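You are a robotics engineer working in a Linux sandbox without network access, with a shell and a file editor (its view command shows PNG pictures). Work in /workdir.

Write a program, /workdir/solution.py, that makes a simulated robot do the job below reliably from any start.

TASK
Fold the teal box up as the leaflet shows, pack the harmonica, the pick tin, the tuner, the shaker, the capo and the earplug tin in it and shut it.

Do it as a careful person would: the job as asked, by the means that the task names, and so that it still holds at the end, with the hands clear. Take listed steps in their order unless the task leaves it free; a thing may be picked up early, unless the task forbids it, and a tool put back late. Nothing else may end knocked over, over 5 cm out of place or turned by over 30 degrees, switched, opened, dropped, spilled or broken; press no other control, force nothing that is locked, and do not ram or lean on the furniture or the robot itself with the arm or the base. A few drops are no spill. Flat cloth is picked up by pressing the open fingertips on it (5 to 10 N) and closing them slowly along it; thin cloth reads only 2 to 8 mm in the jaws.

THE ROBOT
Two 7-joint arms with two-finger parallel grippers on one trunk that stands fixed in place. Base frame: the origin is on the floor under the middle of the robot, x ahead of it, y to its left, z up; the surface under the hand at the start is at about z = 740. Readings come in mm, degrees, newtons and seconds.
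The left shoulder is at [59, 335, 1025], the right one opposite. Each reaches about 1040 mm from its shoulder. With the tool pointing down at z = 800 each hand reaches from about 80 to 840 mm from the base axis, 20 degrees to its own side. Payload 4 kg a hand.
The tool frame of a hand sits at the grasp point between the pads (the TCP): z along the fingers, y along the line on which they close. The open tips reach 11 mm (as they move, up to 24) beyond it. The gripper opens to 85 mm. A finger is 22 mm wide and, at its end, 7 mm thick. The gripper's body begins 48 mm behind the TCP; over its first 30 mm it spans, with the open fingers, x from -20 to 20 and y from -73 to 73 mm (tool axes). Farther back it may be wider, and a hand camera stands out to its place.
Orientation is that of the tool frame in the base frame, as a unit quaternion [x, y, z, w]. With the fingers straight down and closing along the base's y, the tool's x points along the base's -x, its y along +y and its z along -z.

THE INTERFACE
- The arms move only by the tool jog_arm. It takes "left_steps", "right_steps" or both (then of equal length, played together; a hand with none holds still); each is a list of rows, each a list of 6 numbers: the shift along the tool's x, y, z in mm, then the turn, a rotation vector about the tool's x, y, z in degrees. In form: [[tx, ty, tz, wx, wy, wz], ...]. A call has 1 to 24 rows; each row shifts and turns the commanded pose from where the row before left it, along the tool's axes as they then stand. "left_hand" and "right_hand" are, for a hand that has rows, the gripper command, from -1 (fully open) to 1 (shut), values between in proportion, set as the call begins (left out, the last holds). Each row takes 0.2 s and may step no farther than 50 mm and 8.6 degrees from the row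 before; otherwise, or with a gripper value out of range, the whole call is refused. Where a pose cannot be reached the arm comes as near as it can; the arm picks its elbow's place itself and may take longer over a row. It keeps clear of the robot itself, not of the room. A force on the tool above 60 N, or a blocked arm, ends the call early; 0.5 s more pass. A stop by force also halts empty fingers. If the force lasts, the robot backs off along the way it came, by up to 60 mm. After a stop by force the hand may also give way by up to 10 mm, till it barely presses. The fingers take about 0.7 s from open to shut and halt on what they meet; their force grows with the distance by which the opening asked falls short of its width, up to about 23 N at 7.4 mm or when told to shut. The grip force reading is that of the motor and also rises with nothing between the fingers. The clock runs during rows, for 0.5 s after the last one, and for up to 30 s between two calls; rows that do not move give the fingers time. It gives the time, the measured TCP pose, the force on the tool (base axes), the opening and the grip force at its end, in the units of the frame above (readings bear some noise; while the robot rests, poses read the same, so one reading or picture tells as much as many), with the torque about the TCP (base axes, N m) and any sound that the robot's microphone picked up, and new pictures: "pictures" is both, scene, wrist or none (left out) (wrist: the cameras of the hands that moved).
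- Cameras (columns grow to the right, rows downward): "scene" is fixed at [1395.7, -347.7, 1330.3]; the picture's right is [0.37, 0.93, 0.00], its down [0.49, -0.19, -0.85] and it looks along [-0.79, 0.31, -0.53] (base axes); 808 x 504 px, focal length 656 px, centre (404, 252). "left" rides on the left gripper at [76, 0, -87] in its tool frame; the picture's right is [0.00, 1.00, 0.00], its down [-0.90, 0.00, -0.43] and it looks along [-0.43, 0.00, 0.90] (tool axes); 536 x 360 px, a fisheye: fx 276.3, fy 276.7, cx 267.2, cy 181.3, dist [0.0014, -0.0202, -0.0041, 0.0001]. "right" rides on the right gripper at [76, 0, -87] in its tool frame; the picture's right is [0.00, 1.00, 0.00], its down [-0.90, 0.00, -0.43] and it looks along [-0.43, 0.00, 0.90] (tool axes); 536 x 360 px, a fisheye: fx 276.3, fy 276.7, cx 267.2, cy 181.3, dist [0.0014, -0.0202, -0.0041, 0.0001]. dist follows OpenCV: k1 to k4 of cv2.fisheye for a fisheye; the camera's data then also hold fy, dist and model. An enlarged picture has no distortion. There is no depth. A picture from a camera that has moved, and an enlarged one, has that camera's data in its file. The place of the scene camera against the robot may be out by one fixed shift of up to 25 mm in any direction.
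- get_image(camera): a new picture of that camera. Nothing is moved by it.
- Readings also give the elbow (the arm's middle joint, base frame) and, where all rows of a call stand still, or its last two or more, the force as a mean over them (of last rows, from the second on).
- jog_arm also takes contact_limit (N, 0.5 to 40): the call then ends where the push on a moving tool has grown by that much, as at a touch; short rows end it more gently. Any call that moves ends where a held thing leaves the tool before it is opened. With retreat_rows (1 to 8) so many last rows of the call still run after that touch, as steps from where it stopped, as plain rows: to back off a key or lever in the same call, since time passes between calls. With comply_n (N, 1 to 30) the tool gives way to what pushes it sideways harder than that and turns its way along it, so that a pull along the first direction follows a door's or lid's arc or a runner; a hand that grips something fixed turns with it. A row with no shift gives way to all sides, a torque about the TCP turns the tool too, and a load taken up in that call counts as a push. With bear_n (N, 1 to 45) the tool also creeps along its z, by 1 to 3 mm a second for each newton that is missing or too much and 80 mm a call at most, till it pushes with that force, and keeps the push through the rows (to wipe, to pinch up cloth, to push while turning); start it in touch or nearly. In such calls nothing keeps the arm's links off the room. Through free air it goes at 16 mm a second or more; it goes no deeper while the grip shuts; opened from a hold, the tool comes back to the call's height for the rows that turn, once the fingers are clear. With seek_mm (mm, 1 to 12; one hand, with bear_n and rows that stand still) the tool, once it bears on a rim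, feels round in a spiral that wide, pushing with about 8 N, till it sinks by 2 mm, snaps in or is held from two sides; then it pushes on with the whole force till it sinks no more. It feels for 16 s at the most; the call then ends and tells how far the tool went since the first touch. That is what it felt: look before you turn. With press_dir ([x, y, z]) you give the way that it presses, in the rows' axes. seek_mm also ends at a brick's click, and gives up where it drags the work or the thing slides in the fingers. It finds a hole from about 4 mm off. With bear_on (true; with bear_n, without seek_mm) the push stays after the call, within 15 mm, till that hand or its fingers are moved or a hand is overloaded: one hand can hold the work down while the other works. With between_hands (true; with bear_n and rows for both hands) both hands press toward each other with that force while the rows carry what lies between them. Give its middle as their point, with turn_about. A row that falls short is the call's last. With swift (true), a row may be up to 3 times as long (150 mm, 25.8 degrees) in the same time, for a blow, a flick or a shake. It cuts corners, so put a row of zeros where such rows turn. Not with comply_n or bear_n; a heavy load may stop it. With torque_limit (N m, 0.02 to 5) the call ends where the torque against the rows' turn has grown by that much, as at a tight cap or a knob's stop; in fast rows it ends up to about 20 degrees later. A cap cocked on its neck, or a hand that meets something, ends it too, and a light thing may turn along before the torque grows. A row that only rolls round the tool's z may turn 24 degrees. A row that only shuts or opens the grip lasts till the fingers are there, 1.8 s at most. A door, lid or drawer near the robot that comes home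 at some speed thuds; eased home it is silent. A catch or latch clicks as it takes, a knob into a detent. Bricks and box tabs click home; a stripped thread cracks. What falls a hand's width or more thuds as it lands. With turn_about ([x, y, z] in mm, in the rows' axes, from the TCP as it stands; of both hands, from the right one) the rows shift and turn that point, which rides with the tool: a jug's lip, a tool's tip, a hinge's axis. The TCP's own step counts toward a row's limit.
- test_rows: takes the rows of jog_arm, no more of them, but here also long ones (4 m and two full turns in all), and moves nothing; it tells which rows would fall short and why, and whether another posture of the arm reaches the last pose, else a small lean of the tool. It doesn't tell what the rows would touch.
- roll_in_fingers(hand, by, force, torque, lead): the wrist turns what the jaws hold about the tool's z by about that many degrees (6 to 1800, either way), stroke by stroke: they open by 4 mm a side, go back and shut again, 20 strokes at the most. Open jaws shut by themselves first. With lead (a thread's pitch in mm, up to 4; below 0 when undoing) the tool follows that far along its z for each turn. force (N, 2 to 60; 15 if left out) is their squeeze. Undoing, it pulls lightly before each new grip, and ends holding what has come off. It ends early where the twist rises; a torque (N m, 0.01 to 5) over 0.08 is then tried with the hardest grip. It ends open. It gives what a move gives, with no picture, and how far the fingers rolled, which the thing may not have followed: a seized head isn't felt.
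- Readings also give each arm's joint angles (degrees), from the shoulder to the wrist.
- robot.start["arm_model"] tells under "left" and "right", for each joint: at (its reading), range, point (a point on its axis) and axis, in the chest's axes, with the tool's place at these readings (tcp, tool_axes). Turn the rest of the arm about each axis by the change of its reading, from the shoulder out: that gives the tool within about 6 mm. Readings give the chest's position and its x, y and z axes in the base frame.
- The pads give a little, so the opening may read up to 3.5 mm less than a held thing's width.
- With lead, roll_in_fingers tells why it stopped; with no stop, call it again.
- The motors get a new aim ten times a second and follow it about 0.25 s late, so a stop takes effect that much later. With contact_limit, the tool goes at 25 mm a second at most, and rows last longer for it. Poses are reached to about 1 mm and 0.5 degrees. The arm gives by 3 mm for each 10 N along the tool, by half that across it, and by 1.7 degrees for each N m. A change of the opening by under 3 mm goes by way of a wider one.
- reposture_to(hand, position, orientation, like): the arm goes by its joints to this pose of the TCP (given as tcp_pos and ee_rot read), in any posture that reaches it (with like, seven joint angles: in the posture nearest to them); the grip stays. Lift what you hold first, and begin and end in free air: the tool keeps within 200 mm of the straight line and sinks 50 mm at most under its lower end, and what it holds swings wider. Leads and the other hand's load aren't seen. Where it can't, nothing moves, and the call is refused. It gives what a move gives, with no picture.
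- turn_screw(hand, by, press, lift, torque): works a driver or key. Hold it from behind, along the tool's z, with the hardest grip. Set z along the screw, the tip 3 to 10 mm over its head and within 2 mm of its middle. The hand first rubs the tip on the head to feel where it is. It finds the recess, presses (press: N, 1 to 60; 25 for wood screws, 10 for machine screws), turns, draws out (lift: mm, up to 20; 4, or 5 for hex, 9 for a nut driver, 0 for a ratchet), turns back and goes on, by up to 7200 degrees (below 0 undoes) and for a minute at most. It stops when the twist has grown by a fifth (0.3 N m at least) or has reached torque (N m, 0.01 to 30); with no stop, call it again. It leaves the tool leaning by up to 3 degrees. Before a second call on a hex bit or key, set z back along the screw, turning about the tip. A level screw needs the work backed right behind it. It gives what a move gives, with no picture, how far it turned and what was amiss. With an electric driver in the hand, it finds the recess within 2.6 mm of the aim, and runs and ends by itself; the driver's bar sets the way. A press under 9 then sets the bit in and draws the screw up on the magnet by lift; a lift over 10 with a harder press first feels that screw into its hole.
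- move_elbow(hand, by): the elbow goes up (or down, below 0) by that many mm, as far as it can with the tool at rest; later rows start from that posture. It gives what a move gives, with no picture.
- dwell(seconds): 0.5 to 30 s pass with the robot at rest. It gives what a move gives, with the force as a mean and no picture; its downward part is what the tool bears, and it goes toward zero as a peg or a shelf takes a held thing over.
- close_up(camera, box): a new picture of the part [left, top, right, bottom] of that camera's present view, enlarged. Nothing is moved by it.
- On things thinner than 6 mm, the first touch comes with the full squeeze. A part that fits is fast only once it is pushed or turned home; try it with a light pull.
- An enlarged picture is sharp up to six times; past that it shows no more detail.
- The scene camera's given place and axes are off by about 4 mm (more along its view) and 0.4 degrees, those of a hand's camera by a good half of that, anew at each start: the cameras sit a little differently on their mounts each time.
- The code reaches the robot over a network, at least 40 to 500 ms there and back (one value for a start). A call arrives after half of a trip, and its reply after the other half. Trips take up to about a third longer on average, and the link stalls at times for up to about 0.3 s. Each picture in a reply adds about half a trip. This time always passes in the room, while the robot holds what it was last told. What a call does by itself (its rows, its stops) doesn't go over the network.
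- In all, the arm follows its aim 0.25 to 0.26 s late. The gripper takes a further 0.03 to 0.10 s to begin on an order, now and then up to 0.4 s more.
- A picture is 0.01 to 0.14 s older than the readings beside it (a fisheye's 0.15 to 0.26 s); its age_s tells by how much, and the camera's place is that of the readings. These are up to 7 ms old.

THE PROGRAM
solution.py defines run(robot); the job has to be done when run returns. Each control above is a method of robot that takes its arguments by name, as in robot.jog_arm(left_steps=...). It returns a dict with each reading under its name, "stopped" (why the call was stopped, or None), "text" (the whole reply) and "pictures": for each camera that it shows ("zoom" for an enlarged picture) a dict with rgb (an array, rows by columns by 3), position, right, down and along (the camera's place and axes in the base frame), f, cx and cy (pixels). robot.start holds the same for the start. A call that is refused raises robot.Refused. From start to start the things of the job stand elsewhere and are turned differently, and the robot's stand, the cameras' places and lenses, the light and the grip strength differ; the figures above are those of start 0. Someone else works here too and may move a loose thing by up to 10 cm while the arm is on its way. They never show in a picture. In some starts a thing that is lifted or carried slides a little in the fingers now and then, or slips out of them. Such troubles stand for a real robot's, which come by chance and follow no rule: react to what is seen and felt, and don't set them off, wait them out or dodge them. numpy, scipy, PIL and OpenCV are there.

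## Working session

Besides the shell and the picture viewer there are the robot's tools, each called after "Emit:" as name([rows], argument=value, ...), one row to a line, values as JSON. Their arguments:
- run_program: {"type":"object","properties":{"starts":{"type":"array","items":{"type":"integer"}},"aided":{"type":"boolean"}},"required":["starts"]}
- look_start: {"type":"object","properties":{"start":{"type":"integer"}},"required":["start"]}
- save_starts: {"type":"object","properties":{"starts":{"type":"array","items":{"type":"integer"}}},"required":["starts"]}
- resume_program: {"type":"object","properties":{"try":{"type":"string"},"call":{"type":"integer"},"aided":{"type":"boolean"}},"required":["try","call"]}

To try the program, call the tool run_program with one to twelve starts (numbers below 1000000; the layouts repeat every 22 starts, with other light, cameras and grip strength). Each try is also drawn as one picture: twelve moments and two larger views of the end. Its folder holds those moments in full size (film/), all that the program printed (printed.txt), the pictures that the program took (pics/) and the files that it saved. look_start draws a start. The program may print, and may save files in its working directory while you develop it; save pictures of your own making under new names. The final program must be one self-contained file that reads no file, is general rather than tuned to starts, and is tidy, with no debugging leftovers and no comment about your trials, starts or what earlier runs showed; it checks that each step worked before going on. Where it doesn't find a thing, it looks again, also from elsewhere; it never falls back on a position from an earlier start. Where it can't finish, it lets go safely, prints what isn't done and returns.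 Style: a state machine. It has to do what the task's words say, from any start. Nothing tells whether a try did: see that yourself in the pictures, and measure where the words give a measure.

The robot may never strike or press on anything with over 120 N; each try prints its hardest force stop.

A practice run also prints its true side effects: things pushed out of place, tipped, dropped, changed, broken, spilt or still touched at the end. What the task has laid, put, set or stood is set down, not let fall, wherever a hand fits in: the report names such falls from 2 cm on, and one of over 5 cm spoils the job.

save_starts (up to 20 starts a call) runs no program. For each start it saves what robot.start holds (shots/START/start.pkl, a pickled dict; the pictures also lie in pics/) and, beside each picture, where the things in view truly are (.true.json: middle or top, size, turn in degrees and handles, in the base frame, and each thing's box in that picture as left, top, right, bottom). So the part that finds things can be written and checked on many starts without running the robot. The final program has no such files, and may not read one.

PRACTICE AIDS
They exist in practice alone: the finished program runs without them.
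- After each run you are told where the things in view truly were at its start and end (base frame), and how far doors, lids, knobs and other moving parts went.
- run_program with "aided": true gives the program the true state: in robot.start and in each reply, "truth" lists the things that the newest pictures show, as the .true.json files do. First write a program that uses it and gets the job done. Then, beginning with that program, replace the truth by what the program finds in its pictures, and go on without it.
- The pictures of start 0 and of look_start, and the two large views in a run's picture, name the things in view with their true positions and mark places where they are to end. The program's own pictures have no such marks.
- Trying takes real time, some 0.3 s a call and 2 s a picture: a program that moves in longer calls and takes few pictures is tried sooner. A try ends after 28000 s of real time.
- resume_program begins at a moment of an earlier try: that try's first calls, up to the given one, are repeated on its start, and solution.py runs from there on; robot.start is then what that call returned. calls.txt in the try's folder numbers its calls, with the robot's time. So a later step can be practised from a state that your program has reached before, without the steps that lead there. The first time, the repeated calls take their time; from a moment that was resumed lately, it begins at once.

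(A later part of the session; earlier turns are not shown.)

Emit:
run_program(starts=[152,153,154,155,156,157,158,159,160,161,162,163])

```text
start 152: the program ran to its end; ended at 956 s after 616 calls; force stops 0; side effects: none; picture: runs/045_start152/film.png
truly, at the start (base frame, mm): teal box middle [638.0, -26.0, 741.0], turned 7.0 degrees; harmonica middle [354.0, -148.0, 750.0], turned -60.0 degrees; teal box inside top [638.0, -24.0, 743.0], turned 7.0 degrees; pick tin middle [416.0, -6.0, 748.0], turned -67.0 degrees; tuner middle [293.0, -18.0, 751.0], turned -180.0 degrees; shaker middle [922.0, -41.0, 750.0], turned -173.0 degrees; capo middle [898.0, 99.0, 749.0], turned 112.0 degrees; earplug tin middle [985.0, 68.0, 749.0], turned -12.0 degrees; leaflet middle [630.0, 386.0, 873.0], turned 0.0 degrees; teal box left front ear middle [530.0, -136.0, 741.0], turned to -0.0 degrees (shut 90.0, open 0.0); teal box left lid wing middle [508.0, 149.0, 741.0], turned to 0.0 degrees (shut 90.0, open 0.0); teal box lid flap middle [608.0, 243.0, 741.0], turned to 0.0 degrees (shut 90.0, open 0.0); teal box lid middle [617.0, 158.0, 741.0], turned to -0.0 degrees (shut 90.0, open 0.0); teal box inner wall middle [655.0, -173.0, 741.0], turned to 0.0 degrees (shut 90.0, open 0.0); teal box wall top middle [652.0, -147.0, 741.0], turned to -0.0 degrees (shut 90.0, open 0.0); teal box left side middle [519.0, -39.0, 741.0], turned to 0.0 degrees (shut 90.0, open 0.0)
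truly, at the end (base frame, mm): teal box middle [537.0, -88.0, 741.0], turned 0.0 degrees; teal box wall top middle [537.0, -157.0, 789.0], turned to 90.3 degrees (shut 90.0, open 0.0); teal box front wall middle [537.0, -160.0, 765.0], turned to 89.4 degrees (shut 90.0, open 0.0); teal box lid flap middle [537.0, -148.0, 769.0], turned to 86.7 degrees (shut 90.0, open 0.0); teal box inner wall middle [537.0, -153.0, 765.0], turned to 88.8 degrees (shut 90.0, open 0.0); teal box back wall middle [537.0, -15.0, 765.0], turned to 87.3 degrees (shut 90.0, open 0.0); teal box right front ear middle [604.0, -157.0, 765.0], turned to 89.6 degrees (shut 90.0, open 0.0); teal box left front ear middle [469.0, -156.0, 765.0], turned to 89.6 degrees (shut 90.0, open 0.0); teal box right back ear middle [607.0, -20.0, 765.0], turned to 89.4 degrees (shut 90.0, open 0.0); teal box lid middle [537.0, -81.0, 788.0], turned to 92.9 degrees (shut 90.0, open 0.0); teal box right lid wing middle [627.0, -84.0, 771.0], turned to 95.3 degrees (shut 90.0, open 0.0); teal box right side middle [634.0, -88.0, 765.0], turned to 89.3 degrees (shut 90.0, open 0.0); teal box left lid wing middle [446.0, -83.0, 770.0], turned to 93.6 degrees (shut 90.0, open 0.0); teal box left side middle [440.0, -88.0, 765.0], turned to 89.3 degrees (shut 90.0, open 0.0); leaflet middle [630.0, 386.0, 873.0], turned 0.0 degrees
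truly, parts that move: teal box left front ear turns from 90 (shut) to 0 (open) degrees: -0 at the start, -23.8 to 156 on the way, 89.6 at the end; teal box left lid wing turns from 90 (shut) to 0 (open) degrees: 0 at the start, 0 to 164.8 on the way, 93.6 at the end; teal box lid flap turns from 90 (shut) to 0 (open) degrees: 0 at the start, 0 to 109.7 on the way, 86.7 at the end; teal box lid turns from 90 (shut) to 0 (open) degrees: -0 at the start, -0.4 to 92.9 on the way, 92.9 at the end; teal box inner wall turns from 90 (shut) to 0 (open) degrees: 0 at the start, -0.7 to 108.5 on the way, 88.8 at the end; teal box wall top turns from 90 (shut) to 0 (open) degrees: -0 at the start, -0.2 to 96.3 on the way, 90.3 at the end; teal box left side turns from 90 (shut) to 0 (open) degrees: 0 at the start, 0 to 144.7 on the way, 89.3 at the end; teal box left back ear turns from 90 (shut) to 0 (open) degrees: 0 at the start, -23.8 to 156 on the way, 89.4 at the end
Trying to pack the things: the right hand stopped in row 8 (right hand): the held thing left the tool; the commanded pose is now the measured one.
The box is folded, packed and shut.

start 153: the program ran to its end; ended at 1536 s after 1106 calls; force stops 0; side effects: none; picture: runs/045_start153/film.png
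truly, at the start (base frame, mm): teal box middle [596.0, -74.0, 741.0], turned -2.0 degrees; harmonica middle [404.0, -174.0, 750.0], turned -13.0 degrees; teal box inside top [597.0, -72.0, 743.0], turned -2.0 degrees; pick tin middle [406.0, -12.0, 748.0], turned 119.0 degrees; tuner middle [304.0, -135.0, 751.0], turned -66.0 degrees; shaker middle [856.0, -95.0, 750.0], turned -12.0 degrees; capo middle [809.0, 38.0, 749.0], turned 106.0 degrees; earplug tin middle [892.0, 62.0, 749.0], turned 32.0 degrees; teal box left front ear middle [473.0, -167.0, 741.0], turned to -0.0 degrees (shut 90.0, open 0.0); teal box left lid wing middle [494.0, 118.0, 741.0], turned to 0.0 degrees (shut 90.0, open 0.0); teal box inner wall middle [590.0, -223.0, 741.0], turned to -0.0 degrees (shut 90.0, open 0.0); teal box wall top middle [592.0, -196.0, 741.0], turned to -0.0 degrees (shut 90.0, open 0.0); teal box front wall middle [593.0, -169.0, 741.0], turned to -0.0 degrees (shut 90.0, open 0.0); teal box left back ear middle [480.0, 25.0, 741.0], turned to 0.0 degrees (shut 90.0, open 0.0); teal box left side middle [476.0, -69.0, 741.0], turned to 0.0 degrees (shut 90.0, open 0.0); leaflet middle [570.0, 391.0, 873.0], turned -2.0 degrees
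truly, at the end (base frame, mm): teal box middle [633.0, -42.0, 741.0], turned -4.0 degrees; harmonica middle [558.0, -49.0, 753.0], turned 92.0 degrees; teal box inside top [633.0, -40.0, 743.0], turned -4.0 degrees; pick tin middle [690.0, -68.0, 751.0], turned 87.0 degrees; tuner middle [623.0, -12.0, 754.0], turned -93.0 degrees; shaker middle [587.0, -30.0, 753.0], turned 92.0 degrees; capo middle [625.0, -80.0, 752.0], turned 174.0 degrees; earplug tin middle [694.0, -21.0, 752.0], turned -47.0 degrees; teal box wall top middle [629.0, -110.0, 789.0], turned to 85.4 degrees (shut 90.0, open 0.0); teal box left back ear middle [567.0, 32.0, 765.0], turned to 87.5 degrees (shut 90.0, open 0.0); teal box left side middle [536.0, -36.0, 765.0], turned to 89.0 degrees (shut 90.0, open 0.0); teal box inner wall middle [629.0, -106.0, 766.0], turned to 93.7 degrees (shut 90.0, open 0.0); teal box right back ear middle [707.0, 23.0, 764.0], turned to 86.6 degrees (shut 90.0, open 0.0); teal box front wall middle [629.0, -114.0, 765.0], turned to 89.4 degrees (shut 90.0, open 0.0); teal box right side middle [729.0, -48.0, 765.0], turned to 91.4 degrees (shut 90.0, open 0.0); teal box back wall middle [639.0, 53.0, 742.0], turned to 0.0 degrees (shut 90.0, open 0.0)
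truly, parts that move: teal box left front ear turns from 90 (shut) to 0 (open) degrees: -0 at the start, -12.7 to 155.6 on the way, 89.6 at the end; teal box left lid wing turns from 90 (shut) to 0 (open) degrees: 0 at the start, 0 to 160.4 on the way, 91.6 at the end; teal box inner wall turns from 90 (shut) to 0 (open) degrees: -0 at the start, -0.5 to 134 on the way, 93.7 at the end; teal box wall top turns from 90 (shut) to 0 (open) degrees: -0 at the start, -0.1 to 87.3 on the way, 85.4 at the end; teal box front wall turns from 90 (shut) to 0 (open) degrees: -0 at the start, -0.3 to 90.7 on the way, 89.4 at the end; teal box left back ear turns from 90 (shut) to 0 (open) degrees: 0 at the start, -12.7 to 155.9 on the way, 87.5 at the end; teal box left side turns from 90 (shut) to 0 (open) degrees: 0 at the start, 0 to 140.6 on the way, 89 at the end; teal box lid turns from 90 (shut) to 0 (open) degrees: -0 at the start, -0.7 to 0.2 on the way, -0 at the end
Trying to roll the front wall over the ears: the front wall did not come up.
Trying to pack the things: the tuner lies in the lid's way.
Trying to pack the things: the tuner could not be picked up.
Trying to pack the things: the tuner could not be picked up.
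Trying to pack the things: the tuner could not be picked up.
Trying to pack the things: the tuner could not be picked up.
Not done: pack the things.
Not done: shut the lid.

start 154: the program ran to its end; ended at 881 s after 595 calls; force stops 0; side effects: none; picture: runs/045_start154/film.png
truly, at the start (base frame, mm): teal box middle [623.0, -70.0, 741.0], turned -5.0 degrees; harmonica middle [408.0, -158.0, 750.0], turned 44.0 degrees; teal box inside top [623.0, -68.0, 743.0], turned -5.0 degrees; pick tin middle [445.0, -14.0, 748.0], turned 128.0 degrees; tuner middle [352.0, -28.0, 751.0], turned -176.0 degrees; shaker middle [1011.0, 89.0, 750.0], turned 177.0 degrees; capo middle [837.0, -44.0, 749.0], turned -37.0 degrees; earplug tin middle [849.0, 80.0, 749.0], turned 67.0 degrees; teal box left front ear middle [495.0, -156.0, 741.0], turned to -0.0 degrees (shut 90.0, open 0.0); teal box left lid wing middle [531.0, 127.0, 741.0], turned to 0.0 degrees (shut 90.0, open 0.0); teal box inner wall middle [610.0, -218.0, 741.0], turned to -0.0 degrees (shut 90.0, open 0.0); teal box wall top middle [612.0, -192.0, 741.0], turned to -0.0 degrees (shut 90.0, open 0.0); teal box front wall middle [615.0, -165.0, 741.0], turned to -0.0 degrees (shut 90.0, open 0.0); teal box left back ear middle [512.0, 35.0, 741.0], turned to 0.0 degrees (shut 90.0, open 0.0); teal box lid middle [640.0, 115.0, 741.0], turned to -0.0 degrees (shut 90.0, open 0.0); teal box left side middle [504.0, -59.0, 741.0], turned to 0.0 degrees (shut 90.0, open 0.0)
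truly, at the end (base frame, mm): teal box middle [534.0, -89.0, 741.0], turned -1.0 degrees; pick tin middle [591.0, -110.0, 751.0], turned 90.0 degrees; teal box wall top middle [533.0, -158.0, 789.0], turned to 90.2 degrees (shut 90.0, open 0.0); teal box front wall middle [533.0, -161.0, 765.0], turned to 89.4 degrees (shut 90.0, open 0.0); teal box lid flap middle [533.0, -150.0, 769.0], turned to 86.7 degrees (shut 90.0, open 0.0); teal box inner wall middle [533.0, -154.0, 765.0], turned to 88.9 degrees (shut 90.0, open 0.0); teal box back wall middle [535.0, -17.0, 765.0], turned to 87.3 degrees (shut 90.0, open 0.0); teal box right back ear middle [606.0, -22.0, 765.0], turned to 89.4 degrees (shut 90.0, open 0.0); teal box lid middle [534.0, -82.0, 788.0], turned to 92.9 degrees (shut 90.0, open 0.0); teal box left side middle [437.0, -88.0, 765.0], turned to 89.3 degrees (shut 90.0, open 0.0); teal box right lid wing middle [625.0, -87.0, 771.0], turned to 94.6 degrees (shut 90.0, open 0.0); teal box right side middle [631.0, -91.0, 765.0], turned to 89.3 degrees (shut 90.0, open 0.0); leaflet middle [626.0, 379.0, 873.0], turned 1.0 degrees
truly, parts that move: teal box left front ear turns from 90 (shut) to 0 (open) degrees: -0 at the start, -16 to 156.3 on the way, 89.6 at the end; teal box left lid wing turns from 90 (shut) to 0 (open) degrees: 0 at the start, 0 to 160 on the way, 90.6 at the end; teal box inner wall turns from 90 (shut) to 0 (open) degrees: -0 at the start, -0.2 to 108.9 on the way, 88.9 at the end; teal box wall top turns from 90 (shut) to 0 (open) degrees: -0 at the start, -0 to 92.6 on the way, 90.2 at the end; teal box front wall turns from 90 (shut) to 0 (open) degrees: -0 at the start, -0.2 to 90.5 on the way, 89.4 at the end;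 teal box left back ear turns from 90 (shut) to 0 (open) degrees: 0 at the start, -15.9 to 158.6 on the way, 89.4 at the end; teal box lid turns from 90 (shut) to 0 (open) degrees: -0 at the start, -0.3 to 92.9 on the way, 92.9 at the end; teal box left side turns from 90 (shut) to 0 (open) degrees: 0 at the start, 0 to 141.8 on the way, 89.3 at the end
The box is folded, packed and shut.

start 155: the program ran to its end; ended at 894 s after 610 calls; force stops 0; side effects: none; picture: runs/045_start155/film.png
truly, at the start (base frame, mm): teal box middle [617.0, -77.0, 741.0], turned 16.0 degrees; harmonica middle [399.0, -117.0, 750.0], turned -92.0 degrees; teal box inside top [616.0, -76.0, 743.0], turned 16.0 degrees; pick tin middle [334.0, 37.0, 748.0], turned -93.0 degrees; tuner middle [303.0, -76.0, 751.0], turned 130.0 degrees; shaker middle [836.0, 160.0, 750.0], turned -3.0 degrees; capo middle [866.0, -57.0, 749.0], turned 6.0 degrees; earplug tin middle [1002.0, -76.0, 749.0], turned -109.0 degrees; teal box lid flap middle [542.0, 183.0, 741.0], turned to 0.0 degrees (shut 90.0, open 0.0); leaflet middle [621.0, 375.0, 873.0], turned -1.0 degrees; teal box lid middle [566.0, 101.0, 741.0], turned to -0.0 degrees (shut 90.0, open 0.0); teal box left lid wing middle [459.0, 73.0, 741.0], turned to 0.0 degrees (shut 90.0, open 0.0); teal box left front ear middle [528.0, -204.0, 741.0], turned to -0.0 degrees (shut 90.0, open 0.0); teal box right lid wing middle [670.0, 134.0, 741.0], turned to 0.0 degrees (shut 90.0, open 0.0); teal box left side middle [501.0, -110.0, 741.0], turned to 0.0 degrees (shut 90.0, open 0.0); teal box back wall middle [590.0, 14.0, 741.0], turned to -0.0 degrees (shut 90.0, open 0.0)
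truly, at the end (base frame, mm): teal box middle [550.0, -88.0, 741.0], turned 3.0 degrees; pick tin middle [609.0, -108.0, 751.0], turned -87.0 degrees; teal box wall top middle [553.0, -157.0, 789.0], turned to 90.1 degrees (shut 90.0, open 0.0); teal box front wall middle [553.0, -160.0, 765.0], turned to 89.4 degrees (shut 90.0, open 0.0); teal box lid flap middle [552.0, -148.0, 771.0], turned to 87.3 degrees (shut 90.0, open 0.0); teal box inner wall middle [553.0, -153.0, 765.0], turned to 89.0 degrees (shut 90.0, open 0.0); teal box back wall middle [546.0, -15.0, 765.0], turned to 87.3 degrees (shut 90.0, open 0.0); teal box right front ear middle [620.0, -153.0, 765.0], turned to 89.6 degrees (shut 90.0, open 0.0); teal box lid middle [549.0, -81.0, 789.0], turned to 92.1 degrees (shut 90.0, open 0.0); teal box right lid wing middle [640.0, -80.0, 772.0], turned to 94.0 degrees (shut 90.0, open 0.0); teal box left side middle [453.0, -93.0, 765.0], turned to 89.3 degrees (shut 90.0, open 0.0); teal box right side middle [646.0, -84.0, 765.0], turned to 89.3 degrees (shut 90.0, open 0.0); leaflet middle [621.0, 375.0, 873.0], turned -1.0 degrees
truly, parts that move: teal box lid flap turns from 90 (shut) to 0 (open) degrees: 0 at the start, 0 to 104.3 on the way, 87.3 at the end; teal box lid turns from 90 (shut) to 0 (open) degrees: -0 at the start, -0.7 to 92.1 on the way, 92.1 at the end; teal box left lid wing turns from 90 (shut) to 0 (open) degrees: 0 at the start, 0 to 160.8 on the way, 90.9 at the end; teal box left front ear turns from 90 (shut) to 0 (open) degrees: -0 at the start, -17.6 to 156.6 on the way, 89.6 at the end; teal box right lid wing turns from 90 (shut) to 0 (open) degrees: 0 at the start, 0 to 170.9 on the way, 94 at the end; teal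 box left side turns from 90 (shut) to 0 (open) degrees: 0 at the start, 0 to 142.4 on the way, 89.3 at the end; teal box back wall turns from 90 (shut) to 0 (open) degrees: -0 at the start, -0.2 to 90.5 on the way, 87.3 at the end; teal box left back ear turns from 90 (shut) to 0 (open) degrees: 0 at the start, -17.6 to 155 on the way, 89.4 at the end
The box is folded, packed and shut.

start 156: the program ran to its end; ended at 960 s after 600 calls; force stops 0; side effects: none; picture: runs/045_start156/film.png
truly, at the start (base frame, mm): teal box middle [647.0, -48.0, 741.0], turned 13.0 degrees; harmonica middle [370.0, -72.0, 750.0], turned 153.0 degrees; teal box inside top [646.0, -46.0, 743.0], turned 13.0 degrees; pick tin middle [390.0, 33.0, 748.0], turned -89.0 degrees; tuner middle [268.0, -107.0, 751.0], turned 82.0 degrees; shaker middle [958.0, 99.0, 750.0], turned 122.0 degrees; capo middle [852.0, 22.0, 749.0], turned -86.0 degrees; earplug tin middle [877.0, -103.0, 749.0], turned 148.0 degrees; teal box left front ear middle [552.0, -170.0, 741.0], turned to -0.0 degrees (shut 90.0, open 0.0); teal box left side middle [530.0, -75.0, 741.0], turned to 0.0 degrees (shut 90.0, open 0.0); teal box left lid wing middle [496.0, 110.0, 741.0], turned to 0.0 degrees (shut 90.0, open 0.0); teal box inner wall middle [681.0, -192.0, 741.0], turned to 0.0 degrees (shut 90.0, open 0.0); teal box wall top middle [675.0, -166.0, 741.0], turned to -0.0 degrees (shut 90.0, open 0.0); teal box front wall middle [669.0, -140.0, 741.0], turned to -0.0 degrees (shut 90.0, open 0.0); teal box lid flap middle [584.0, 216.0, 741.0], turned to 0.0 degrees (shut 90.0, open 0.0); teal box lid middle [604.0, 133.0, 741.0], turned to -0.0 degrees (shut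 90.0, open 0.0)
truly, at the end (base frame, mm): teal box middle [537.0, -82.0, 741.0], turned 1.0 degrees; teal box wall top middle [539.0, -150.0, 788.0], turned to 90.7 degrees (shut 90.0, open 0.0); teal box front wall middle [539.0, -154.0, 765.0], turned to 89.4 degrees (shut 90.0, open 0.0); teal box lid flap middle [539.0, -142.0, 770.0], turned to 87.0 degrees (shut 90.0, open 0.0); teal box inner wall middle [539.0, -146.0, 765.0], turned to 88.4 degrees (shut 90.0, open 0.0); teal box back wall middle [536.0, -9.0, 765.0], turned to 87.3 degrees (shut 90.0, open 0.0); teal box right front ear middle [606.0, -149.0, 765.0], turned to 89.6 degrees (shut 90.0, open 0.0); teal box right back ear middle [606.0, -12.0, 765.0], turned to 89.4 degrees (shut 90.0, open 0.0); teal box lid middle [537.0, -75.0, 789.0], turned to 92.5 degrees (shut 90.0, open 0.0); teal box right lid wing middle [628.0, -76.0, 771.0], turned to 95.4 degrees (shut 90.0, open 0.0); teal box right side middle [634.0, -80.0, 765.0], turned to 89.4 degrees (shut 90.0, open 0.0); teal box left side middle [441.0, -84.0, 765.0], turned to 89.4 degrees (shut 90.0, open 0.0); leaflet middle [667.0, 391.0, 873.0], turned -2.0 degrees
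truly, parts that move: teal box left front ear turns from 90 (shut) to 0 (open) degrees: -0 at the start, -24.8 to 155.5 on the way, 89.6 at the end; teal box left side turns from 90 (shut) to 0 (open) degrees: 0 at the start, 0 to 145 on the way, 89.4 at the end; teal box left lid wing turns from 90 (shut) to 0 (open) degrees: 0 at the start, 0 to 160.9 on the way, 90.9 at the end; teal box inner wall turns from 90 (shut) to 0 (open) degrees: 0 at the start, -0.1 to 108.5 on the way, 88.4 at the end; teal box wall top turns from 90 (shut) to 0 (open) degrees: -0 at the start, -0 to 96.5 on the way, 90.7 at the end; teal box front wall turns from 90 (shut) to 0 (open) degrees: -0 at the start, -0.1 to 90.5 on the way, 89.4 at the end; teal box lid flap turns from 90 (shut) to 0 (open) degrees: 0 at the start, 0 to 104.3 on the way, 87 at the end; teal box lid turns from 90 (shut) to 0 (open) degrees: -0 at the start, -0.5 to 92.5 on the way, 92.5 at the end
The box is folded, packed and shut.

start 157: the program ran to its end; ended at 933 s after 581 calls; force stops 0; side effects: none; picture: runs/045_start157/film.png
truly, at the start (base frame, mm): teal box middle [594.0, -55.0, 741.0], turned -14.0 degrees; harmonica middle [343.0, -80.0, 750.0], turned 135.0 degrees; teal box inside top [595.0, -53.0, 743.0], turned -14.0 degrees; pick tin middle [391.0, 25.0, 748.0], turned -138.0 degrees; tuner middle [378.0, 120.0, 751.0], turned 79.0 degrees; shaker middle [864.0, 106.0, 750.0], turned 10.0 degrees; capo middle [838.0, 27.0, 749.0], turned -81.0 degrees; earplug tin middle [806.0, -180.0, 749.0], turned -169.0 degrees; leaflet middle [576.0, 389.0, 873.0], turned -1.0 degrees; teal box left lid wing middle [532.0, 154.0, 741.0], turned to 0.0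 degrees (shut 90.0, open 0.0); teal box lid flap middle [658.0, 208.0, 741.0], turned to 0.0 degrees (shut 90.0, open 0.0); teal box left back ear middle [500.0, 65.0, 741.0], turned to 0.0 degrees (shut 90.0, open 0.0); teal box lid middle [638.0, 125.0, 741.0], turned to -0.0 degrees (shut 90.0, open 0.0); teal box inner wall middle [559.0, -199.0, 741.0], turned to -0.0 degrees (shut 90.0, open 0.0); teal box wall top middle [566.0, -174.0, 741.0], turned to -0.0 degrees (shut 90.0, open 0.0); teal box left front ear middle [455.0, -121.0, 741.0], turned to -0.0 degrees (shut 90.0, open 0.0)
truly, at the end (base frame, mm): teal box middle [537.0, -81.0, 741.0], turned -5.0 degrees; teal box wall top middle [531.0, -149.0, 789.0], turned to 89.2 degrees (shut 90.0, open 0.0); teal box front wall middle [531.0, -153.0, 765.0], turned to 89.4 degrees (shut 90.0, open 0.0); teal box lid flap middle [532.0, -141.0, 770.0], turned to 87.2 degrees (shut 90.0, open 0.0); teal box inner wall middle [532.0, -146.0, 766.0], turned to 90.0 degrees (shut 90.0, open 0.0); teal box back wall middle [543.0, -9.0, 765.0], turned to 87.3 degrees (shut 90.0, open 0.0); teal box right back ear middle [613.0, -19.0, 765.0], turned to 89.4 degrees (shut 90.0, open 0.0); teal box lid middle [538.0, -74.0, 789.0], turned to 92.3 degrees (shut 90.0, open 0.0); teal box right lid wing middle [627.0, -84.0, 771.0], turned to 95.2 degrees (shut 90.0, open 0.0); teal box right side middle [634.0, -89.0, 765.0], turned to 89.2 degrees (shut 90.0, open 0.0); teal box left side middle [441.0, -73.0, 765.0], turned to 89.2 degrees (shut 90.0, open 0.0); leaflet middle [576.0, 389.0, 873.0], turned -1.0 degrees
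truly, parts that move: teal box left lid wing turns from 90 (shut) to 0 (open) degrees: 0 at the start, 0 to 159.8 on the way, 90.1 at the end; teal box lid flap turns from 90 (shut) to 0 (open) degrees: 0 at the start, 0 to 108.9 on the way, 87.2 at the end; teal box left back ear turns from 90 (shut) to 0 (open) degrees: 0 at the start, -19.1 to 158.4 on the way, 89.4 at the end; teal box lid turns from 90 (shut) to 0 (open) degrees: -0 at the start, -0.7 to 92.3 on the way, 92.3 at the end; teal box inner wall turns from 90 (shut) to 0 (open) degrees: -0 at the start, -0.1 to 109.4 on the way, 90 at the end; teal box wall top turns from 90 (shut) to 0 (open) degrees: -0 at the start, -0 to 89.9 on the way, 89.2 at the end; teal box left front ear turns from 90 (shut) to 0 (open) degrees: -0 at the start, -19.1 to 157.4 on the way, 89.6 at the end; teal box back wall turns from 90 (shut) to 0 (open) degrees: -0 at the start, -0.2 to 90.5 on the way, 87.3 at the end
The box is folded, packed and shut.

start 158: the program ran to its end; ended at 955 s after 584 calls; force stops 0; side effects: none; picture: runs/045_start158/film.png
truly, at the start (base frame, mm): teal box middle [624.0, -16.0, 741.0], turned 9.0 degrees; harmonica middle [390.0, -45.0, 750.0], turned 124.0 degrees; teal box inside top [624.0, -15.0, 743.0], turned 9.0 degrees; pick tin middle [298.0, 71.0, 748.0], turned 47.0 degrees; tuner middle [393.0, 64.0, 751.0], turned -60.0 degrees; shaker middle [828.0, -151.0, 750.0], turned 106.0 degrees; capo middle [948.0, -166.0, 749.0], turned -74.0 degrees; earplug tin middle [880.0, -59.0, 749.0], turned 30.0 degrees; teal box left lid wing middle [486.0, 152.0, 741.0], turned to 0.0 degrees (shut 90.0, open 0.0); teal box lid middle [595.0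, 167.0, 741.0], turned to -0.0 degrees (shut 90.0, open 0.0); teal box left back ear middle [491.0, 58.0, 741.0], turned to 0.0 degrees (shut 90.0, open 0.0); teal box lid flap middle [582.0, 251.0, 741.0], turned to 0.0 degrees (shut 90.0, open 0.0); teal box back wall middle [609.0, 78.0, 741.0], turned to -0.0 degrees (shut 90.0, open 0.0); teal box left front ear middle [521.0, -131.0, 741.0], turned to -0.0 degrees (shut 90.0, open 0.0); teal box right lid wing middle [703.0, 187.0, 741.0], turned to 0.0 degrees (shut 90.0, open 0.0); leaflet middle [668.0, 390.0, 873.0], turned -2.0 degrees
truly, at the end (base frame, mm): teal box middle [540.0, -85.0, 741.0], turned 1.0 degrees; pick tin middle [600.0, -103.0, 751.0], turned 91.0 degrees; teal box wall top middle [542.0, -153.0, 789.0], turned to 90.2 degrees (shut 90.0, open 0.0); teal box front wall middle [542.0, -156.0, 765.0], turned to 89.4 degrees (shut 90.0, open 0.0); teal box lid flap middle [542.0, -145.0, 770.0], turned to 87.0 degrees (shut 90.0, open 0.0); teal box inner wall middle [542.0, -149.0, 765.0], turned to 88.9 degrees (shut 90.0, open 0.0); teal box back wall middle [539.0, -12.0, 765.0], turned to 87.3 degrees (shut 90.0, open 0.0); teal box right front ear middle [610.0, -151.0, 765.0], turned to 89.6 degrees (shut 90.0, open 0.0); teal box lid middle [540.0, -77.0, 789.0], turned to 92.6 degrees (shut 90.0, open 0.0); teal box right lid wing middle [631.0, -78.0, 771.0], turned to 95.7 degrees (shut 90.0, open 0.0); teal box right side middle [637.0, -82.0, 765.0], turned to 89.3 degrees (shut 90.0, open 0.0); teal box left side middle [444.0, -87.0, 765.0], turned to 89.3 degrees (shut 90.0, open 0.0); leaflet middle [668.0, 390.0, 873.0], turned -2.0 degrees
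truly, parts that move: teal box left lid wing turns from 90 (shut) to 0 (open) degrees: 0 at the start, 0 to 167.6 on the way, 94.7 at the end; teal box lid turns from 90 (shut) to 0 (open) degrees: -0 at the start, -0.7 to 92.6 on the way, 92.6 at the end; teal box left back ear turns from 90 (shut) to 0 (open) degrees: 0 at the start, -19.2 to 153.7 on the way, 89.4 at the end; teal box lid flap turns from 90 (shut) to 0 (open) degrees: 0 at the start, 0 to 109 on the way, 87 at the end; teal box back wall turns from 90 (shut) to 0 (open) degrees: -0 at the start, -0.2 to 90.5 on the way, 87.3 at the end; teal box left front ear turns from 90 (shut) to 0 (open) degrees: -0 at the start, -19.2 to 155 on the way, 89.6 at the end; teal box right lid wing turns from 90 (shut) to 0 (open) degrees: 0 at the start, 0 to 172 on the way, 95.7 at the end; teal box left side turns from 90 (shut) to 0 (open) degrees: 0 at the start, 0 to 143 on the way, 89.3 at the end
The box is folded, packed and shut.

start 159: the program ran to its end; ended at 886 s after 588 calls; force stops 1, the hardest at 60 N; side effects: none; picture: runs/045_start159/film.png
truly, at the start (base frame, mm): teal box middle [481.0, -39.0, 741.0], turned -53.0 degrees; harmonica middle [269.0, -86.0, 750.0], turned -62.0 degrees; teal box inside top [482.0, -38.0, 743.0], turned -53.0 degrees; pick tin middle [326.0, -198.0, 748.0], turned -167.0 degrees; tuner middle [316.0, 141.0, 751.0], turned -57.0 degrees; shaker middle [799.0, -87.0, 750.0], turned 137.0 degrees; capo middle [683.0, -137.0, 749.0], turned -161.0 degrees; earplug tin middle [917.0, -102.0, 749.0], turned 89.0 degrees; teal box left back ear middle [485.0, 114.0, 741.0], turned to 0.0 degrees (shut 90.0, open 0.0);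 teal box left side middle [409.0, 57.0, 741.0], turned to 0.0 degrees (shut 90.0, open 0.0); teal box back wall middle [557.0, 18.0, 741.0], turned to -0.0 degrees (shut 90.0, open 0.0); teal box left lid wing middle [566.0, 162.0, 741.0], turned to 0.0 degrees (shut 90.0, open 0.0); teal box right front ear middle [475.0, -193.0, 741.0], turned to -0.0 degrees (shut 90.0, open 0.0); teal box left front ear middle [331.0, -1.0, 741.0], turned to -0.0 degrees (shut 90.0, open 0.0); teal box lid middle [629.0, 73.0, 741.0], turned to 0.0 degrees (shut 90.0, open 0.0); teal box right side middle [553.0, -135.0, 741.0], turned to 0.0 degrees (shut 90.0, open 0.0)
truly, at the end (base frame, mm): teal box middle [517.0, -65.0, 741.0], turned -5.0 degrees; teal box wall top middle [511.0, -134.0, 788.0], turned to 93.9 degrees (shut 90.0, open 0.0); teal box front wall middle [511.0, -137.0, 765.0], turned to 89.4 degrees (shut 90.0, open 0.0); teal box lid flap middle [512.0, -125.0, 769.0], turned to 86.9 degrees (shut 90.0, open 0.0); teal box inner wall middle [511.0, -130.0, 765.0], turned to 85.3 degrees (shut 90.0, open 0.0); teal box back wall middle [524.0, 7.0, 765.0], turned to 87.3 degrees (shut 90.0, open 0.0); teal box lid middle [518.0, -58.0, 789.0], turned to 92.6 degrees (shut 90.0, open 0.0); teal box right lid wing middle [608.0, -69.0, 771.0], turned to 94.9 degrees (shut 90.0, open 0.0); teal box left side middle [421.0, -56.0, 765.0], turned to 89.7 degrees (shut 90.0, open 0.0); teal box right side middle [613.0, -74.0, 765.0], turned to 89.7 degrees (shut 90.0, open 0.0); leaflet middle [614.0, 381.0, 873.0], turned 1.0 degrees
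truly, parts that move: teal box left back ear turns from 90 (shut) to 0 (open) degrees: 0 at the start, -23.2 to 157.3 on the way, 89.4 at the end; teal box left side turns from 90 (shut) to 0 (open) degrees: 0 at the start, 0 to 144.5 on the way, 89.7 at the end; teal box back wall turns from 90 (shut) to 0 (open) degrees: -0 at the start, -0.2 to 90.5 on the way, 87.3 at the end; teal box left lid wing turns from 90 (shut) to 0 (open) degrees: 0 at the start, 0 to 160.3 on the way, 90.7 at the end; teal box right front ear turns from 90 (shut) to 0 (open) degrees: -0 at the start, -23.7 to 153.5 on the way, 89.6 at the end; teal box left front ear turns from 90 (shut) to 0 (open) degrees: -0 at the start, -23.3 to 155.7 on the way, 89.6 at the end; teal box lid turns from 90 (shut) to 0 (open) degrees: 0 at the start, -0.4 to 92.6 on the way, 92.6 at the end; teal box right side turns from 90 (shut) to 0 (open) degrees: 0 at the start, 0 to 144.7 on the way, 89.7 at the end
Trying to pack the things: the right hand stopped in row 1 (right hand): the force on the tool passed its limit at 60 N (the readings are from after the stop); the commanded pose is now the measured one.
The box is folded, packed and shut.

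start 160: the program ran to its end; ended at 892 s after 563 calls; force stops 0; side effects: none; picture: runs/045_start160/film.png
truly, at the start (base frame, mm): teal box middle [563.0, -87.0, 741.0], turned -5.0 degrees; harmonica middle [372.0, 112.0, 750.0], turned -104.0 degrees; teal box inside top [564.0, -85.0, 743.0], turned -5.0 degrees; pick tin middle [384.0, 201.0, 748.0], turned 168.0 degrees; tuner middle [337.0, -99.0, 751.0], turned -81.0 degrees; shaker middle [914.0, 32.0, 750.0], turned -143.0 degrees; capo middle [765.0, 0.0, 749.0], turned -92.0 degrees; earplug tin middle [848.0, -38.0, 749.0], turned -16.0 degrees; leaflet middle [582.0, 378.0, 873.0], turned 1.0 degrees; teal box lid flap middle [588.0, 183.0, 741.0], turned to 0.0 degrees (shut 90.0, open 0.0); teal box left lid wing middle [471.0, 111.0, 741.0], turned to 0.0 degrees (shut 90.0, open 0.0); teal box lid middle [580.0, 98.0, 741.0], turned to -0.0 degrees (shut 90.0, open 0.0); teal box inner wall middle [550.0, -234.0, 741.0], turned to -0.0 degrees (shut 90.0, open 0.0); teal box wall top middle [552.0, -208.0, 741.0], turned to -0.0 degrees (shut 90.0, open 0.0); teal box left front ear middle [435.0, -173.0, 741.0], turned to -0.0 degrees (shut 90.0, open 0.0); teal box front wall middle [555.0, -181.0, 741.0], turned to -0.0 degrees (shut 90.0, open 0.0)
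truly, at the end (base frame, mm): teal box middle [548.0, -91.0, 741.0], turned -6.0 degrees; teal box wall top middle [542.0, -159.0, 789.0], turned to 89.7 degrees (shut 90.0, open 0.0); teal box front wall middle [541.0, -162.0, 765.0], turned to 89.4 degrees (shut 90.0, open 0.0); teal box back wall middle [555.0, -18.0, 765.0], turned to 87.3 degrees (shut 90.0, open 0.0); teal box inner wall middle [542.0, -155.0, 765.0], turned to 89.4 degrees (shut 90.0, open 0.0); teal box lid flap middle [542.0, -151.0, 768.0], turned to 86.3 degrees (shut 90.0, open 0.0); teal box lid middle [549.0, -84.0, 788.0], turned to 93.3 degrees (shut 90.0, open 0.0); teal box right lid wing middle [639.0, -95.0, 770.0], turned to 92.6 degrees (shut 90.0, open 0.0); teal box right side middle [645.0, -100.0, 765.0], turned to 89.3 degrees (shut 90.0, open 0.0); teal box left side middle [452.0, -81.0, 765.0], turned to 89.3 degrees (shut 90.0, open 0.0); leaflet middle [582.0, 378.0, 873.0], turned 1.0 degrees
truly, parts that move: teal box lid flap turns from 90 (shut) to 0 (open) degrees: 0 at the start, 0 to 99.7 on the way, 86.3 at the end; teal box left lid wing turns from 90 (shut) to 0 (open) degrees: 0 at the start, 0 to 159.8 on the way, 89.3 at the end; teal box lid turns from 90 (shut) to 0 (open) degrees: -0 at the start, -0.4 to 93.3 on the way, 93.3 at the end; teal box inner wall turns from 90 (shut) to 0 (open) degrees: -0 at the start, -1.4 to 108.3 on the way, 89.4 at the end; teal box wall top turns from 90 (shut) to 0 (open) degrees: -0 at the start, -0.9 to 90.4 on the way, 89.7 at the end; teal box left front ear turns from 90 (shut) to 0 (open) degrees: -0 at the start, -24.4 to 158.7 on the way, 89.6 at the end; teal box front wall turns from 90 (shut) to 0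 (open) degrees: -0 at the start, -0.2 to 90.5 on the way, 89.4 at the end; teal box left back ear turns from 90 (shut) to 0 (open) degrees: 0 at the start, -24.4 to 156.5 on the way, 89.4 at the end
The box is folded, packed and shut.

start 161: the program ran to its end; ended at 978 s after 584 calls; force stops 0; side effects: none; picture: runs/045_start161/film.png
truly, at the start (base frame, mm): teal box middle [606.0, -48.0, 741.0], turned 10.0 degrees; harmonica middle [377.0, -132.0, 750.0], turned -39.0 degrees; teal box inside top [606.0, -46.0, 743.0], turned 10.0 degrees; pick tin middle [355.0, 126.0, 748.0], turned -100.0 degrees; tuner middle [299.0, -27.0, 751.0], turned 54.0 degrees; shaker middle [840.0, 67.0, 750.0], turned 45.0 degrees; capo middle [856.0, -121.0, 749.0], turned -28.0 degrees; earplug tin middle [909.0, 146.0, 749.0], turned 32.0 degrees; leaflet middle [571.0, 393.0, 873.0], turned 2.0 degrees; teal box lid flap middle [559.0, 219.0, 741.0], turned to 0.0 degrees (shut 90.0, open 0.0); teal box left lid wing middle [465.0, 118.0, 741.0], turned to 0.0 degrees (shut 90.0, open 0.0); teal box lid middle [574.0, 134.0, 741.0], turned to -0.0 degrees (shut 90.0, open 0.0); teal box left front ear middle [504.0, -165.0, 741.0], turned to -0.0 degrees (shut 90.0, open 0.0); teal box inner wall middle [632.0, -194.0, 741.0], turned to -0.0 degrees (shut 90.0, open 0.0); teal box wall top middle [627.0, -168.0, 741.0], turned to -0.0 degrees (shut 90.0, open 0.0); teal box right lid wing middle [682.0, 156.0, 741.0], turned to 0.0 degrees (shut 90.0, open 0.0)
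truly, at the end (base frame, mm): teal box middle [542.0, -90.0, 741.0], turned 3.0 degrees; teal box wall top middle [545.0, -159.0, 789.0], turned to 89.7 degrees (shut 90.0, open 0.0); teal box front wall middle [545.0, -162.0, 765.0], turned to 89.4 degrees (shut 90.0, open 0.0); teal box lid flap middle [545.0, -150.0, 769.0], turned to 86.8 degrees (shut 90.0, open 0.0); teal box inner wall middle [545.0, -155.0, 765.0], turned to 89.4 degrees (shut 90.0, open 0.0); teal box back wall middle [539.0, -18.0, 765.0], turned to 87.3 degrees (shut 90.0, open 0.0); teal box right front ear middle [613.0, -155.0, 765.0], turned to 89.6 degrees (shut 90.0, open 0.0); teal box right back ear middle [609.0, -18.0, 765.0], turned to 89.4 degrees (shut 90.0, open 0.0); teal box lid middle [542.0, -83.0, 788.0], turned to 92.8 degrees (shut 90.0, open 0.0); teal box right lid wing middle [632.0, -82.0, 771.0], turned to 95.0 degrees (shut 90.0, open 0.0); teal box right side middle [639.0, -86.0, 765.0], turned to 89.3 degrees (shut 90.0, open 0.0); teal box left side middle [445.0, -95.0, 765.0], turned to 89.3 degrees (shut 90.0, open 0.0); leaflet middle [571.0, 393.0, 873.0], turned 2.0 degrees
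truly, parts that move: teal box lid flap turns from 90 (shut) to 0 (open) degrees: 0 at the start, 0 to 104.6 on the way, 86.8 at the end; teal box left lid wing turns from 90 (shut) to 0 (open) degrees: 0 at the start, 0 to 160.2 on the way, 91.5 at the end; teal box lid turns from 90 (shut) to 0 (open) degrees: -0 at the start, -0.7 to 92.8 on the way, 92.8 at the end; teal box left front ear turns from 90 (shut) to 0 (open) degrees: -0 at the start, -17.3 to 156 on the way, 89.6 at the end; teal box inner wall turns from 90 (shut) to 0 (open) degrees: -0 at the start, -0.2 to 109.2 on the way, 89.4 at the end; teal box wall top turns from 90 (shut) to 0 (open) degrees: -0 at the start, -0 to 90.1 on the way, 89.7 at the end; teal box right lid wing turns from 90 (shut) to 0 (open) degrees: 0 at the start, 0 to 171.5 on the way, 95 at the end; teal box left back ear turns from 90 (shut) to 0 (open) degrees: 0 at the start, -17.2 to 154.5 on the way, 89.4 at the end
The box is folded, packed and shut.

start 162: the program ran to its end; ended at 937 s after 625 calls; force stops 0; side effects: none; picture: runs/045_start162/film.png
truly, at the start (base frame, mm): teal box middle [574.0, -91.0, 741.0], turned -18.0 degrees; harmonica middle [367.0, -168.0, 750.0], turned -131.0 degrees; teal box inside top [575.0, -89.0, 743.0], turned -18.0 degrees; pick tin middle [331.0, 21.0, 748.0], turned 178.0 degrees; tuner middle [339.0, -59.0, 751.0], turned -21.0 degrees; shaker middle [904.0, -4.0, 750.0], turned -134.0 degrees; capo middle [854.0, -122.0, 749.0], turned 100.0 degrees; earplug tin middle [878.0, 97.0, 749.0], turned 167.0 degrees; leaflet middle [581.0, 374.0, 873.0], turned -3.0 degrees; teal box inner wall middle [529.0, -232.0, 741.0], turned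 to -0.0 degrees (shut 90.0, open 0.0); teal box wall top middle [537.0, -207.0, 741.0], turned to -0.0 degrees (shut 90.0, open 0.0); teal box front wall middle [545.0, -182.0, 741.0], turned to -0.0 degrees (shut 90.0, open 0.0); teal box left lid wing middle [526.0, 122.0, 741.0], turned to 0.0 degrees (shut 90.0, open 0.0); teal box left front ear middle [430.0, -147.0, 741.0], turned to -0.0 degrees (shut 90.0, open 0.0); teal box lid flap middle [656.0, 167.0, 741.0], turned to 0.0 degrees (shut 90.0, open 0.0); teal box right front ear middle [659.0, -220.0, 741.0], turned to -0.0 degrees (shut 90.0, open 0.0)
truly, at the end (base frame, mm): teal box middle [547.0, -98.0, 741.0], turned -4.0 degrees; pick tin middle [605.0, -124.0, 751.0], turned 86.0 degrees; teal box wall top middle [542.0, -166.0, 789.0], turned to 88.3 degrees (shut 90.0, open 0.0); teal box front wall middle [541.0, -170.0, 765.0], turned to 89.4 degrees (shut 90.0, open 0.0); teal box lid flap middle [542.0, -158.0, 769.0], turned to 86.8 degrees (shut 90.0, open 0.0); teal box inner wall middle [542.0, -163.0, 766.0], turned to 90.8 degrees (shut 90.0, open 0.0); teal box back wall middle [552.0, -26.0, 765.0], turned to 87.3 degrees (shut 90.0, open 0.0); teal box right front ear middle [609.0, -171.0, 765.0], turned to 89.6 degrees (shut 90.0, open 0.0); teal box lid middle [547.0, -91.0, 788.0], turned to 92.8 degrees (shut 90.0, open 0.0); teal box right lid wing middle [638.0, -101.0, 771.0], turned to 93.6 degrees (shut 90.0, open 0.0); teal box left side middle [450.0, -91.0, 765.0], turned to 89.2 degrees (shut 90.0, open 0.0); teal box right side middle [643.0, -105.0, 765.0], turned to 89.2 degrees (shut 90.0, open 0.0); leaflet middle [581.0, 374.0, 873.0], turned -3.0 degrees
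truly, parts that move: teal box inner wall turns from 90 (shut) to 0 (open) degrees: -0 at the start, -0.6 to 116.9 on the way, 90.8 at the end; teal box wall top turns from 90 (shut) to 0 (open) degrees: -0 at the start, -0.3 to 88.9 on the way, 88.3 at the end; teal box front wall turns from 90 (shut) to 0 (open) degrees: -0 at the start, -0.2 to 90.4 on the way, 89.4 at the end; teal box left lid wing turns from 90 (shut) to 0 (open) degrees: 0 at the start, 0 to 160.3 on the way, 90.5 at the end; teal box left front ear turns from 90 (shut) to 0 (open) degrees: -0 at the start, -21.2 to 157.6 on the way, 90 at the end; teal box lid flap turns from 90 (shut) to 0 (open) degrees: 0 at the start, 0 to 102.9 on the way, 86.8 at the end; teal box right front ear turns from 90 (shut) to 0 (open) degrees: -0 at the start, -23.3 to 155.2 on the way, 89.6 at the end; teal box left back ear turns from 90 (shut) to 0 (open) degrees: 0 at the start, -21.2 to 153.7 on the way, 89.4 at the end
Trying to pack the things: the right hand stopped in row 12 (right hand): the held thing left the tool; the commanded pose is now the measured one.
The box is folded, packed and shut.

start 163: the program ran to its end; ended at 1127 s after 592 calls; force stops 0; side effects: none; picture: runs/045_start163/film.png
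truly, at the start (base frame, mm): teal box middle [634.0, -8.0, 741.0], turned 1.0 degrees; harmonica middle [405.0, 108.0, 750.0], turned 157.0 degrees; teal box inside top [634.0, -6.0, 743.0], turned 1.0 degrees; pick tin middle [439.0, -142.0, 748.0], turned 175.0 degrees; tuner middle [335.0, -130.0, 751.0], turned -45.0 degrees; shaker middle [923.0, 49.0, 750.0], turned 156.0 degrees; capo middle [880.0, -73.0, 749.0], turned 141.0 degrees; earplug tin middle [943.0, -146.0, 749.0], turned 5.0 degrees; teal box left lid wing middle [520.0, 178.0, 741.0], turned to 0.0 degrees (shut 90.0, open 0.0); teal box left back ear middle [512.0, 84.0, 741.0], turned to 0.0 degrees (shut 90.0, open 0.0); teal box left front ear middle [516.0, -108.0, 741.0], turned to -0.0 degrees (shut 90.0, open 0.0); leaflet middle [582.0, 393.0, 873.0], turned -1.0 degrees; teal box left side middle [514.0, -11.0, 741.0], turned to 0.0 degrees (shut 90.0, open 0.0); teal box lid middle [630.0, 177.0, 741.0], turned to -0.0 degrees (shut 90.0, open 0.0); teal box back wall middle [632.0, 87.0, 741.0], turned to -0.0 degrees (shut 90.0, open 0.0); teal box lid flap middle [628.0, 263.0, 741.0], turned to 0.0 degrees (shut 90.0, open 0.0)
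truly, at the end (base frame, mm): teal box middle [538.0, -81.0, 741.0], turned 0.0 degrees; pick tin middle [596.0, -105.0, 751.0], turned 90.0 degrees; teal box wall top middle [539.0, -150.0, 789.0], turned to 90.1 degrees (shut 90.0, open 0.0); teal box front wall middle [539.0, -153.0, 765.0], turned to 89.4 degrees (shut 90.0, open 0.0); teal box lid flap middle [539.0, -141.0, 769.0], turned to 86.8 degrees (shut 90.0, open 0.0); teal box inner wall middle [539.0, -146.0, 765.0], turned to 89.1 degrees (shut 90.0, open 0.0); teal box back wall middle [538.0, -8.0, 765.0], turned to 87.3 degrees (shut 90.0, open 0.0); teal box right front ear middle [606.0, -149.0, 765.0], turned to 89.6 degrees (shut 90.0, open 0.0); teal box right back ear middle [609.0, -12.0, 765.0], turned to 89.4 degrees (shut 90.0, open 0.0); teal box lid middle [538.0, -74.0, 788.0], turned to 92.7 degrees (shut 90.0, open 0.0); teal box right lid wing middle [629.0, -76.0, 771.0], turned to 95.0 degrees (shut 90.0, open 0.0); teal box right side middle [635.0, -81.0, 765.0], turned to 89.3 degrees (shut 90.0, open 0.0); teal box left side middle [442.0, -81.0, 765.0], turned to 89.3 degrees (shut 90.0, open 0.0); leaflet middle [582.0, 393.0, 873.0], turned -1.0 degrees
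truly, parts that move: teal box left lid wing turns from 90 (shut) to 0 (open) degrees: 0 at the start, 0 to 160.2 on the way, 91.2 at the end; teal box left back ear turns from 90 (shut) to 0 (open) degrees: 0 at the start, -16.7 to 156 on the way, 89.4 at the end; teal box left front ear turns from 90 (shut) to 0 (open) degrees: -0 at the start, -16.7 to 156.8 on the way, 89.6 at the end; teal box left side turns from 90 (shut) to 0 (open) degrees: 0 at the start, 0 to 142.1 on the way, 89.3 at the end; teal box lid turns from 90 (shut) to 0 (open) degrees: -0 at the start, -0.7 to 92.7 on the way, 92.7 at the end; teal box back wall turns from 90 (shut) to 0 (open) degrees: -0 at the start, -0.2 to 90.5 on the way, 87.3 at the end; teal box lid flap turns from 90 (shut) to 0 (open) degrees: 0 at the start, 0 to 106.7 on the way, 86.8 at the end; teal box inner wall turns from 90 (shut) to 0 (open) degrees: 0 at the start, -0.2 to 109.1 on the way, 89.1 at the end
The box is folded, packed and shut.
```

```bash
cd /workdir
cp solution.py dev/sol_v1.py; head -c 1500 runs/045_start153/calls.txt; ls runs/045_start153/pics | wc -l; ls runs/045_start153/pics | head
```

```text
1 1.0 s jog_arm
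2 10.2 s reposture_to
3 11.2 s jog_arm
4 20.5 s reposture_to
5 21.9 s jog_arm
6 23.4 s jog_arm
7 23.4 s get_image
8 23.7 s get_image
9 23.9 s get_image
10 26.4 s jog_arm
11 28.9 s jog_arm
12 28.9 s get_image
13 29.2 s get_image
14 29.4 s get_image
15 40.5 s jog_arm
16 43.9 s jog_arm
17 44.0 s get_image
18 47.5 s jog_arm
19 47.6 s get_image
20 51.1 s jog_arm
21 51.2 s get_image
22 51.5 s close_up
23 55.0 s jog_arm
24 58.5 s jog_arm
25 58.6 s get_image
26 62.2 s jog_arm
27 62.3 s get_image
28 65.8 s jog_arm
29 65.9 s get_image
30 66.1 s close_up
31 69.7 s jog_arm
32 69.8 s close_up
33 75.9 s jog_arm
34 76.0 s get_image
35 77.7 s jog_arm
36 77.8 s get_image
37 79.5 s jog_arm
38 81.6 s jog_arm
39 82.6 s jog_arm
40 84.8 s jog_arm
41 84.9 s get_image
42 86.7 s jog_arm
43 88.0 s jog_arm
44 89.0 s jog_arm
45 90.8 s jog_arm
46 92.1 s jog_arm
47 92.2 s get_image
48 96.6 s jog_arm
49 96.7 s get_image
50 98.5 s jog_arm
51 98.6 s get_image
52 100.3 s jog_arm
53 101.6 s jog_arm
54 102.6 s jog_arm
55 106.3 s jog_arm
56 106.4 s get_image
57 108.2 s jog_arm
58 109.3 s jog_arm
59 110.3 s jog_arm
60 112.1 s jog_arm
61 113.3 s jog_arm
62 113.4 s get_image
63 117.5 s jog_arm
64 121.2 s jog_arm
65 121.3 s close_up
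66 121.6 s get_image
67 121.8 s get_image
68 123.4 s jog_arm
69 124.4 s jog_arm
70 125.6 s jog_arm
71 127.0 s jog_arm
72 130.0 s jog_arm
73 131.6 s jog_arm
74 133.0 s jog_arm
75 134.4 s jog_arm
76 134.5 s close_up
77 134.8 s get_image
78 135.0 s get_image
79 136.4 s jog_a624
000_left.json
000_left.png
000_right.json
000_right.png
000_scene.json
000_scene.png
009_scene.json
009_scene.png
010_left.json
010_left.png
```

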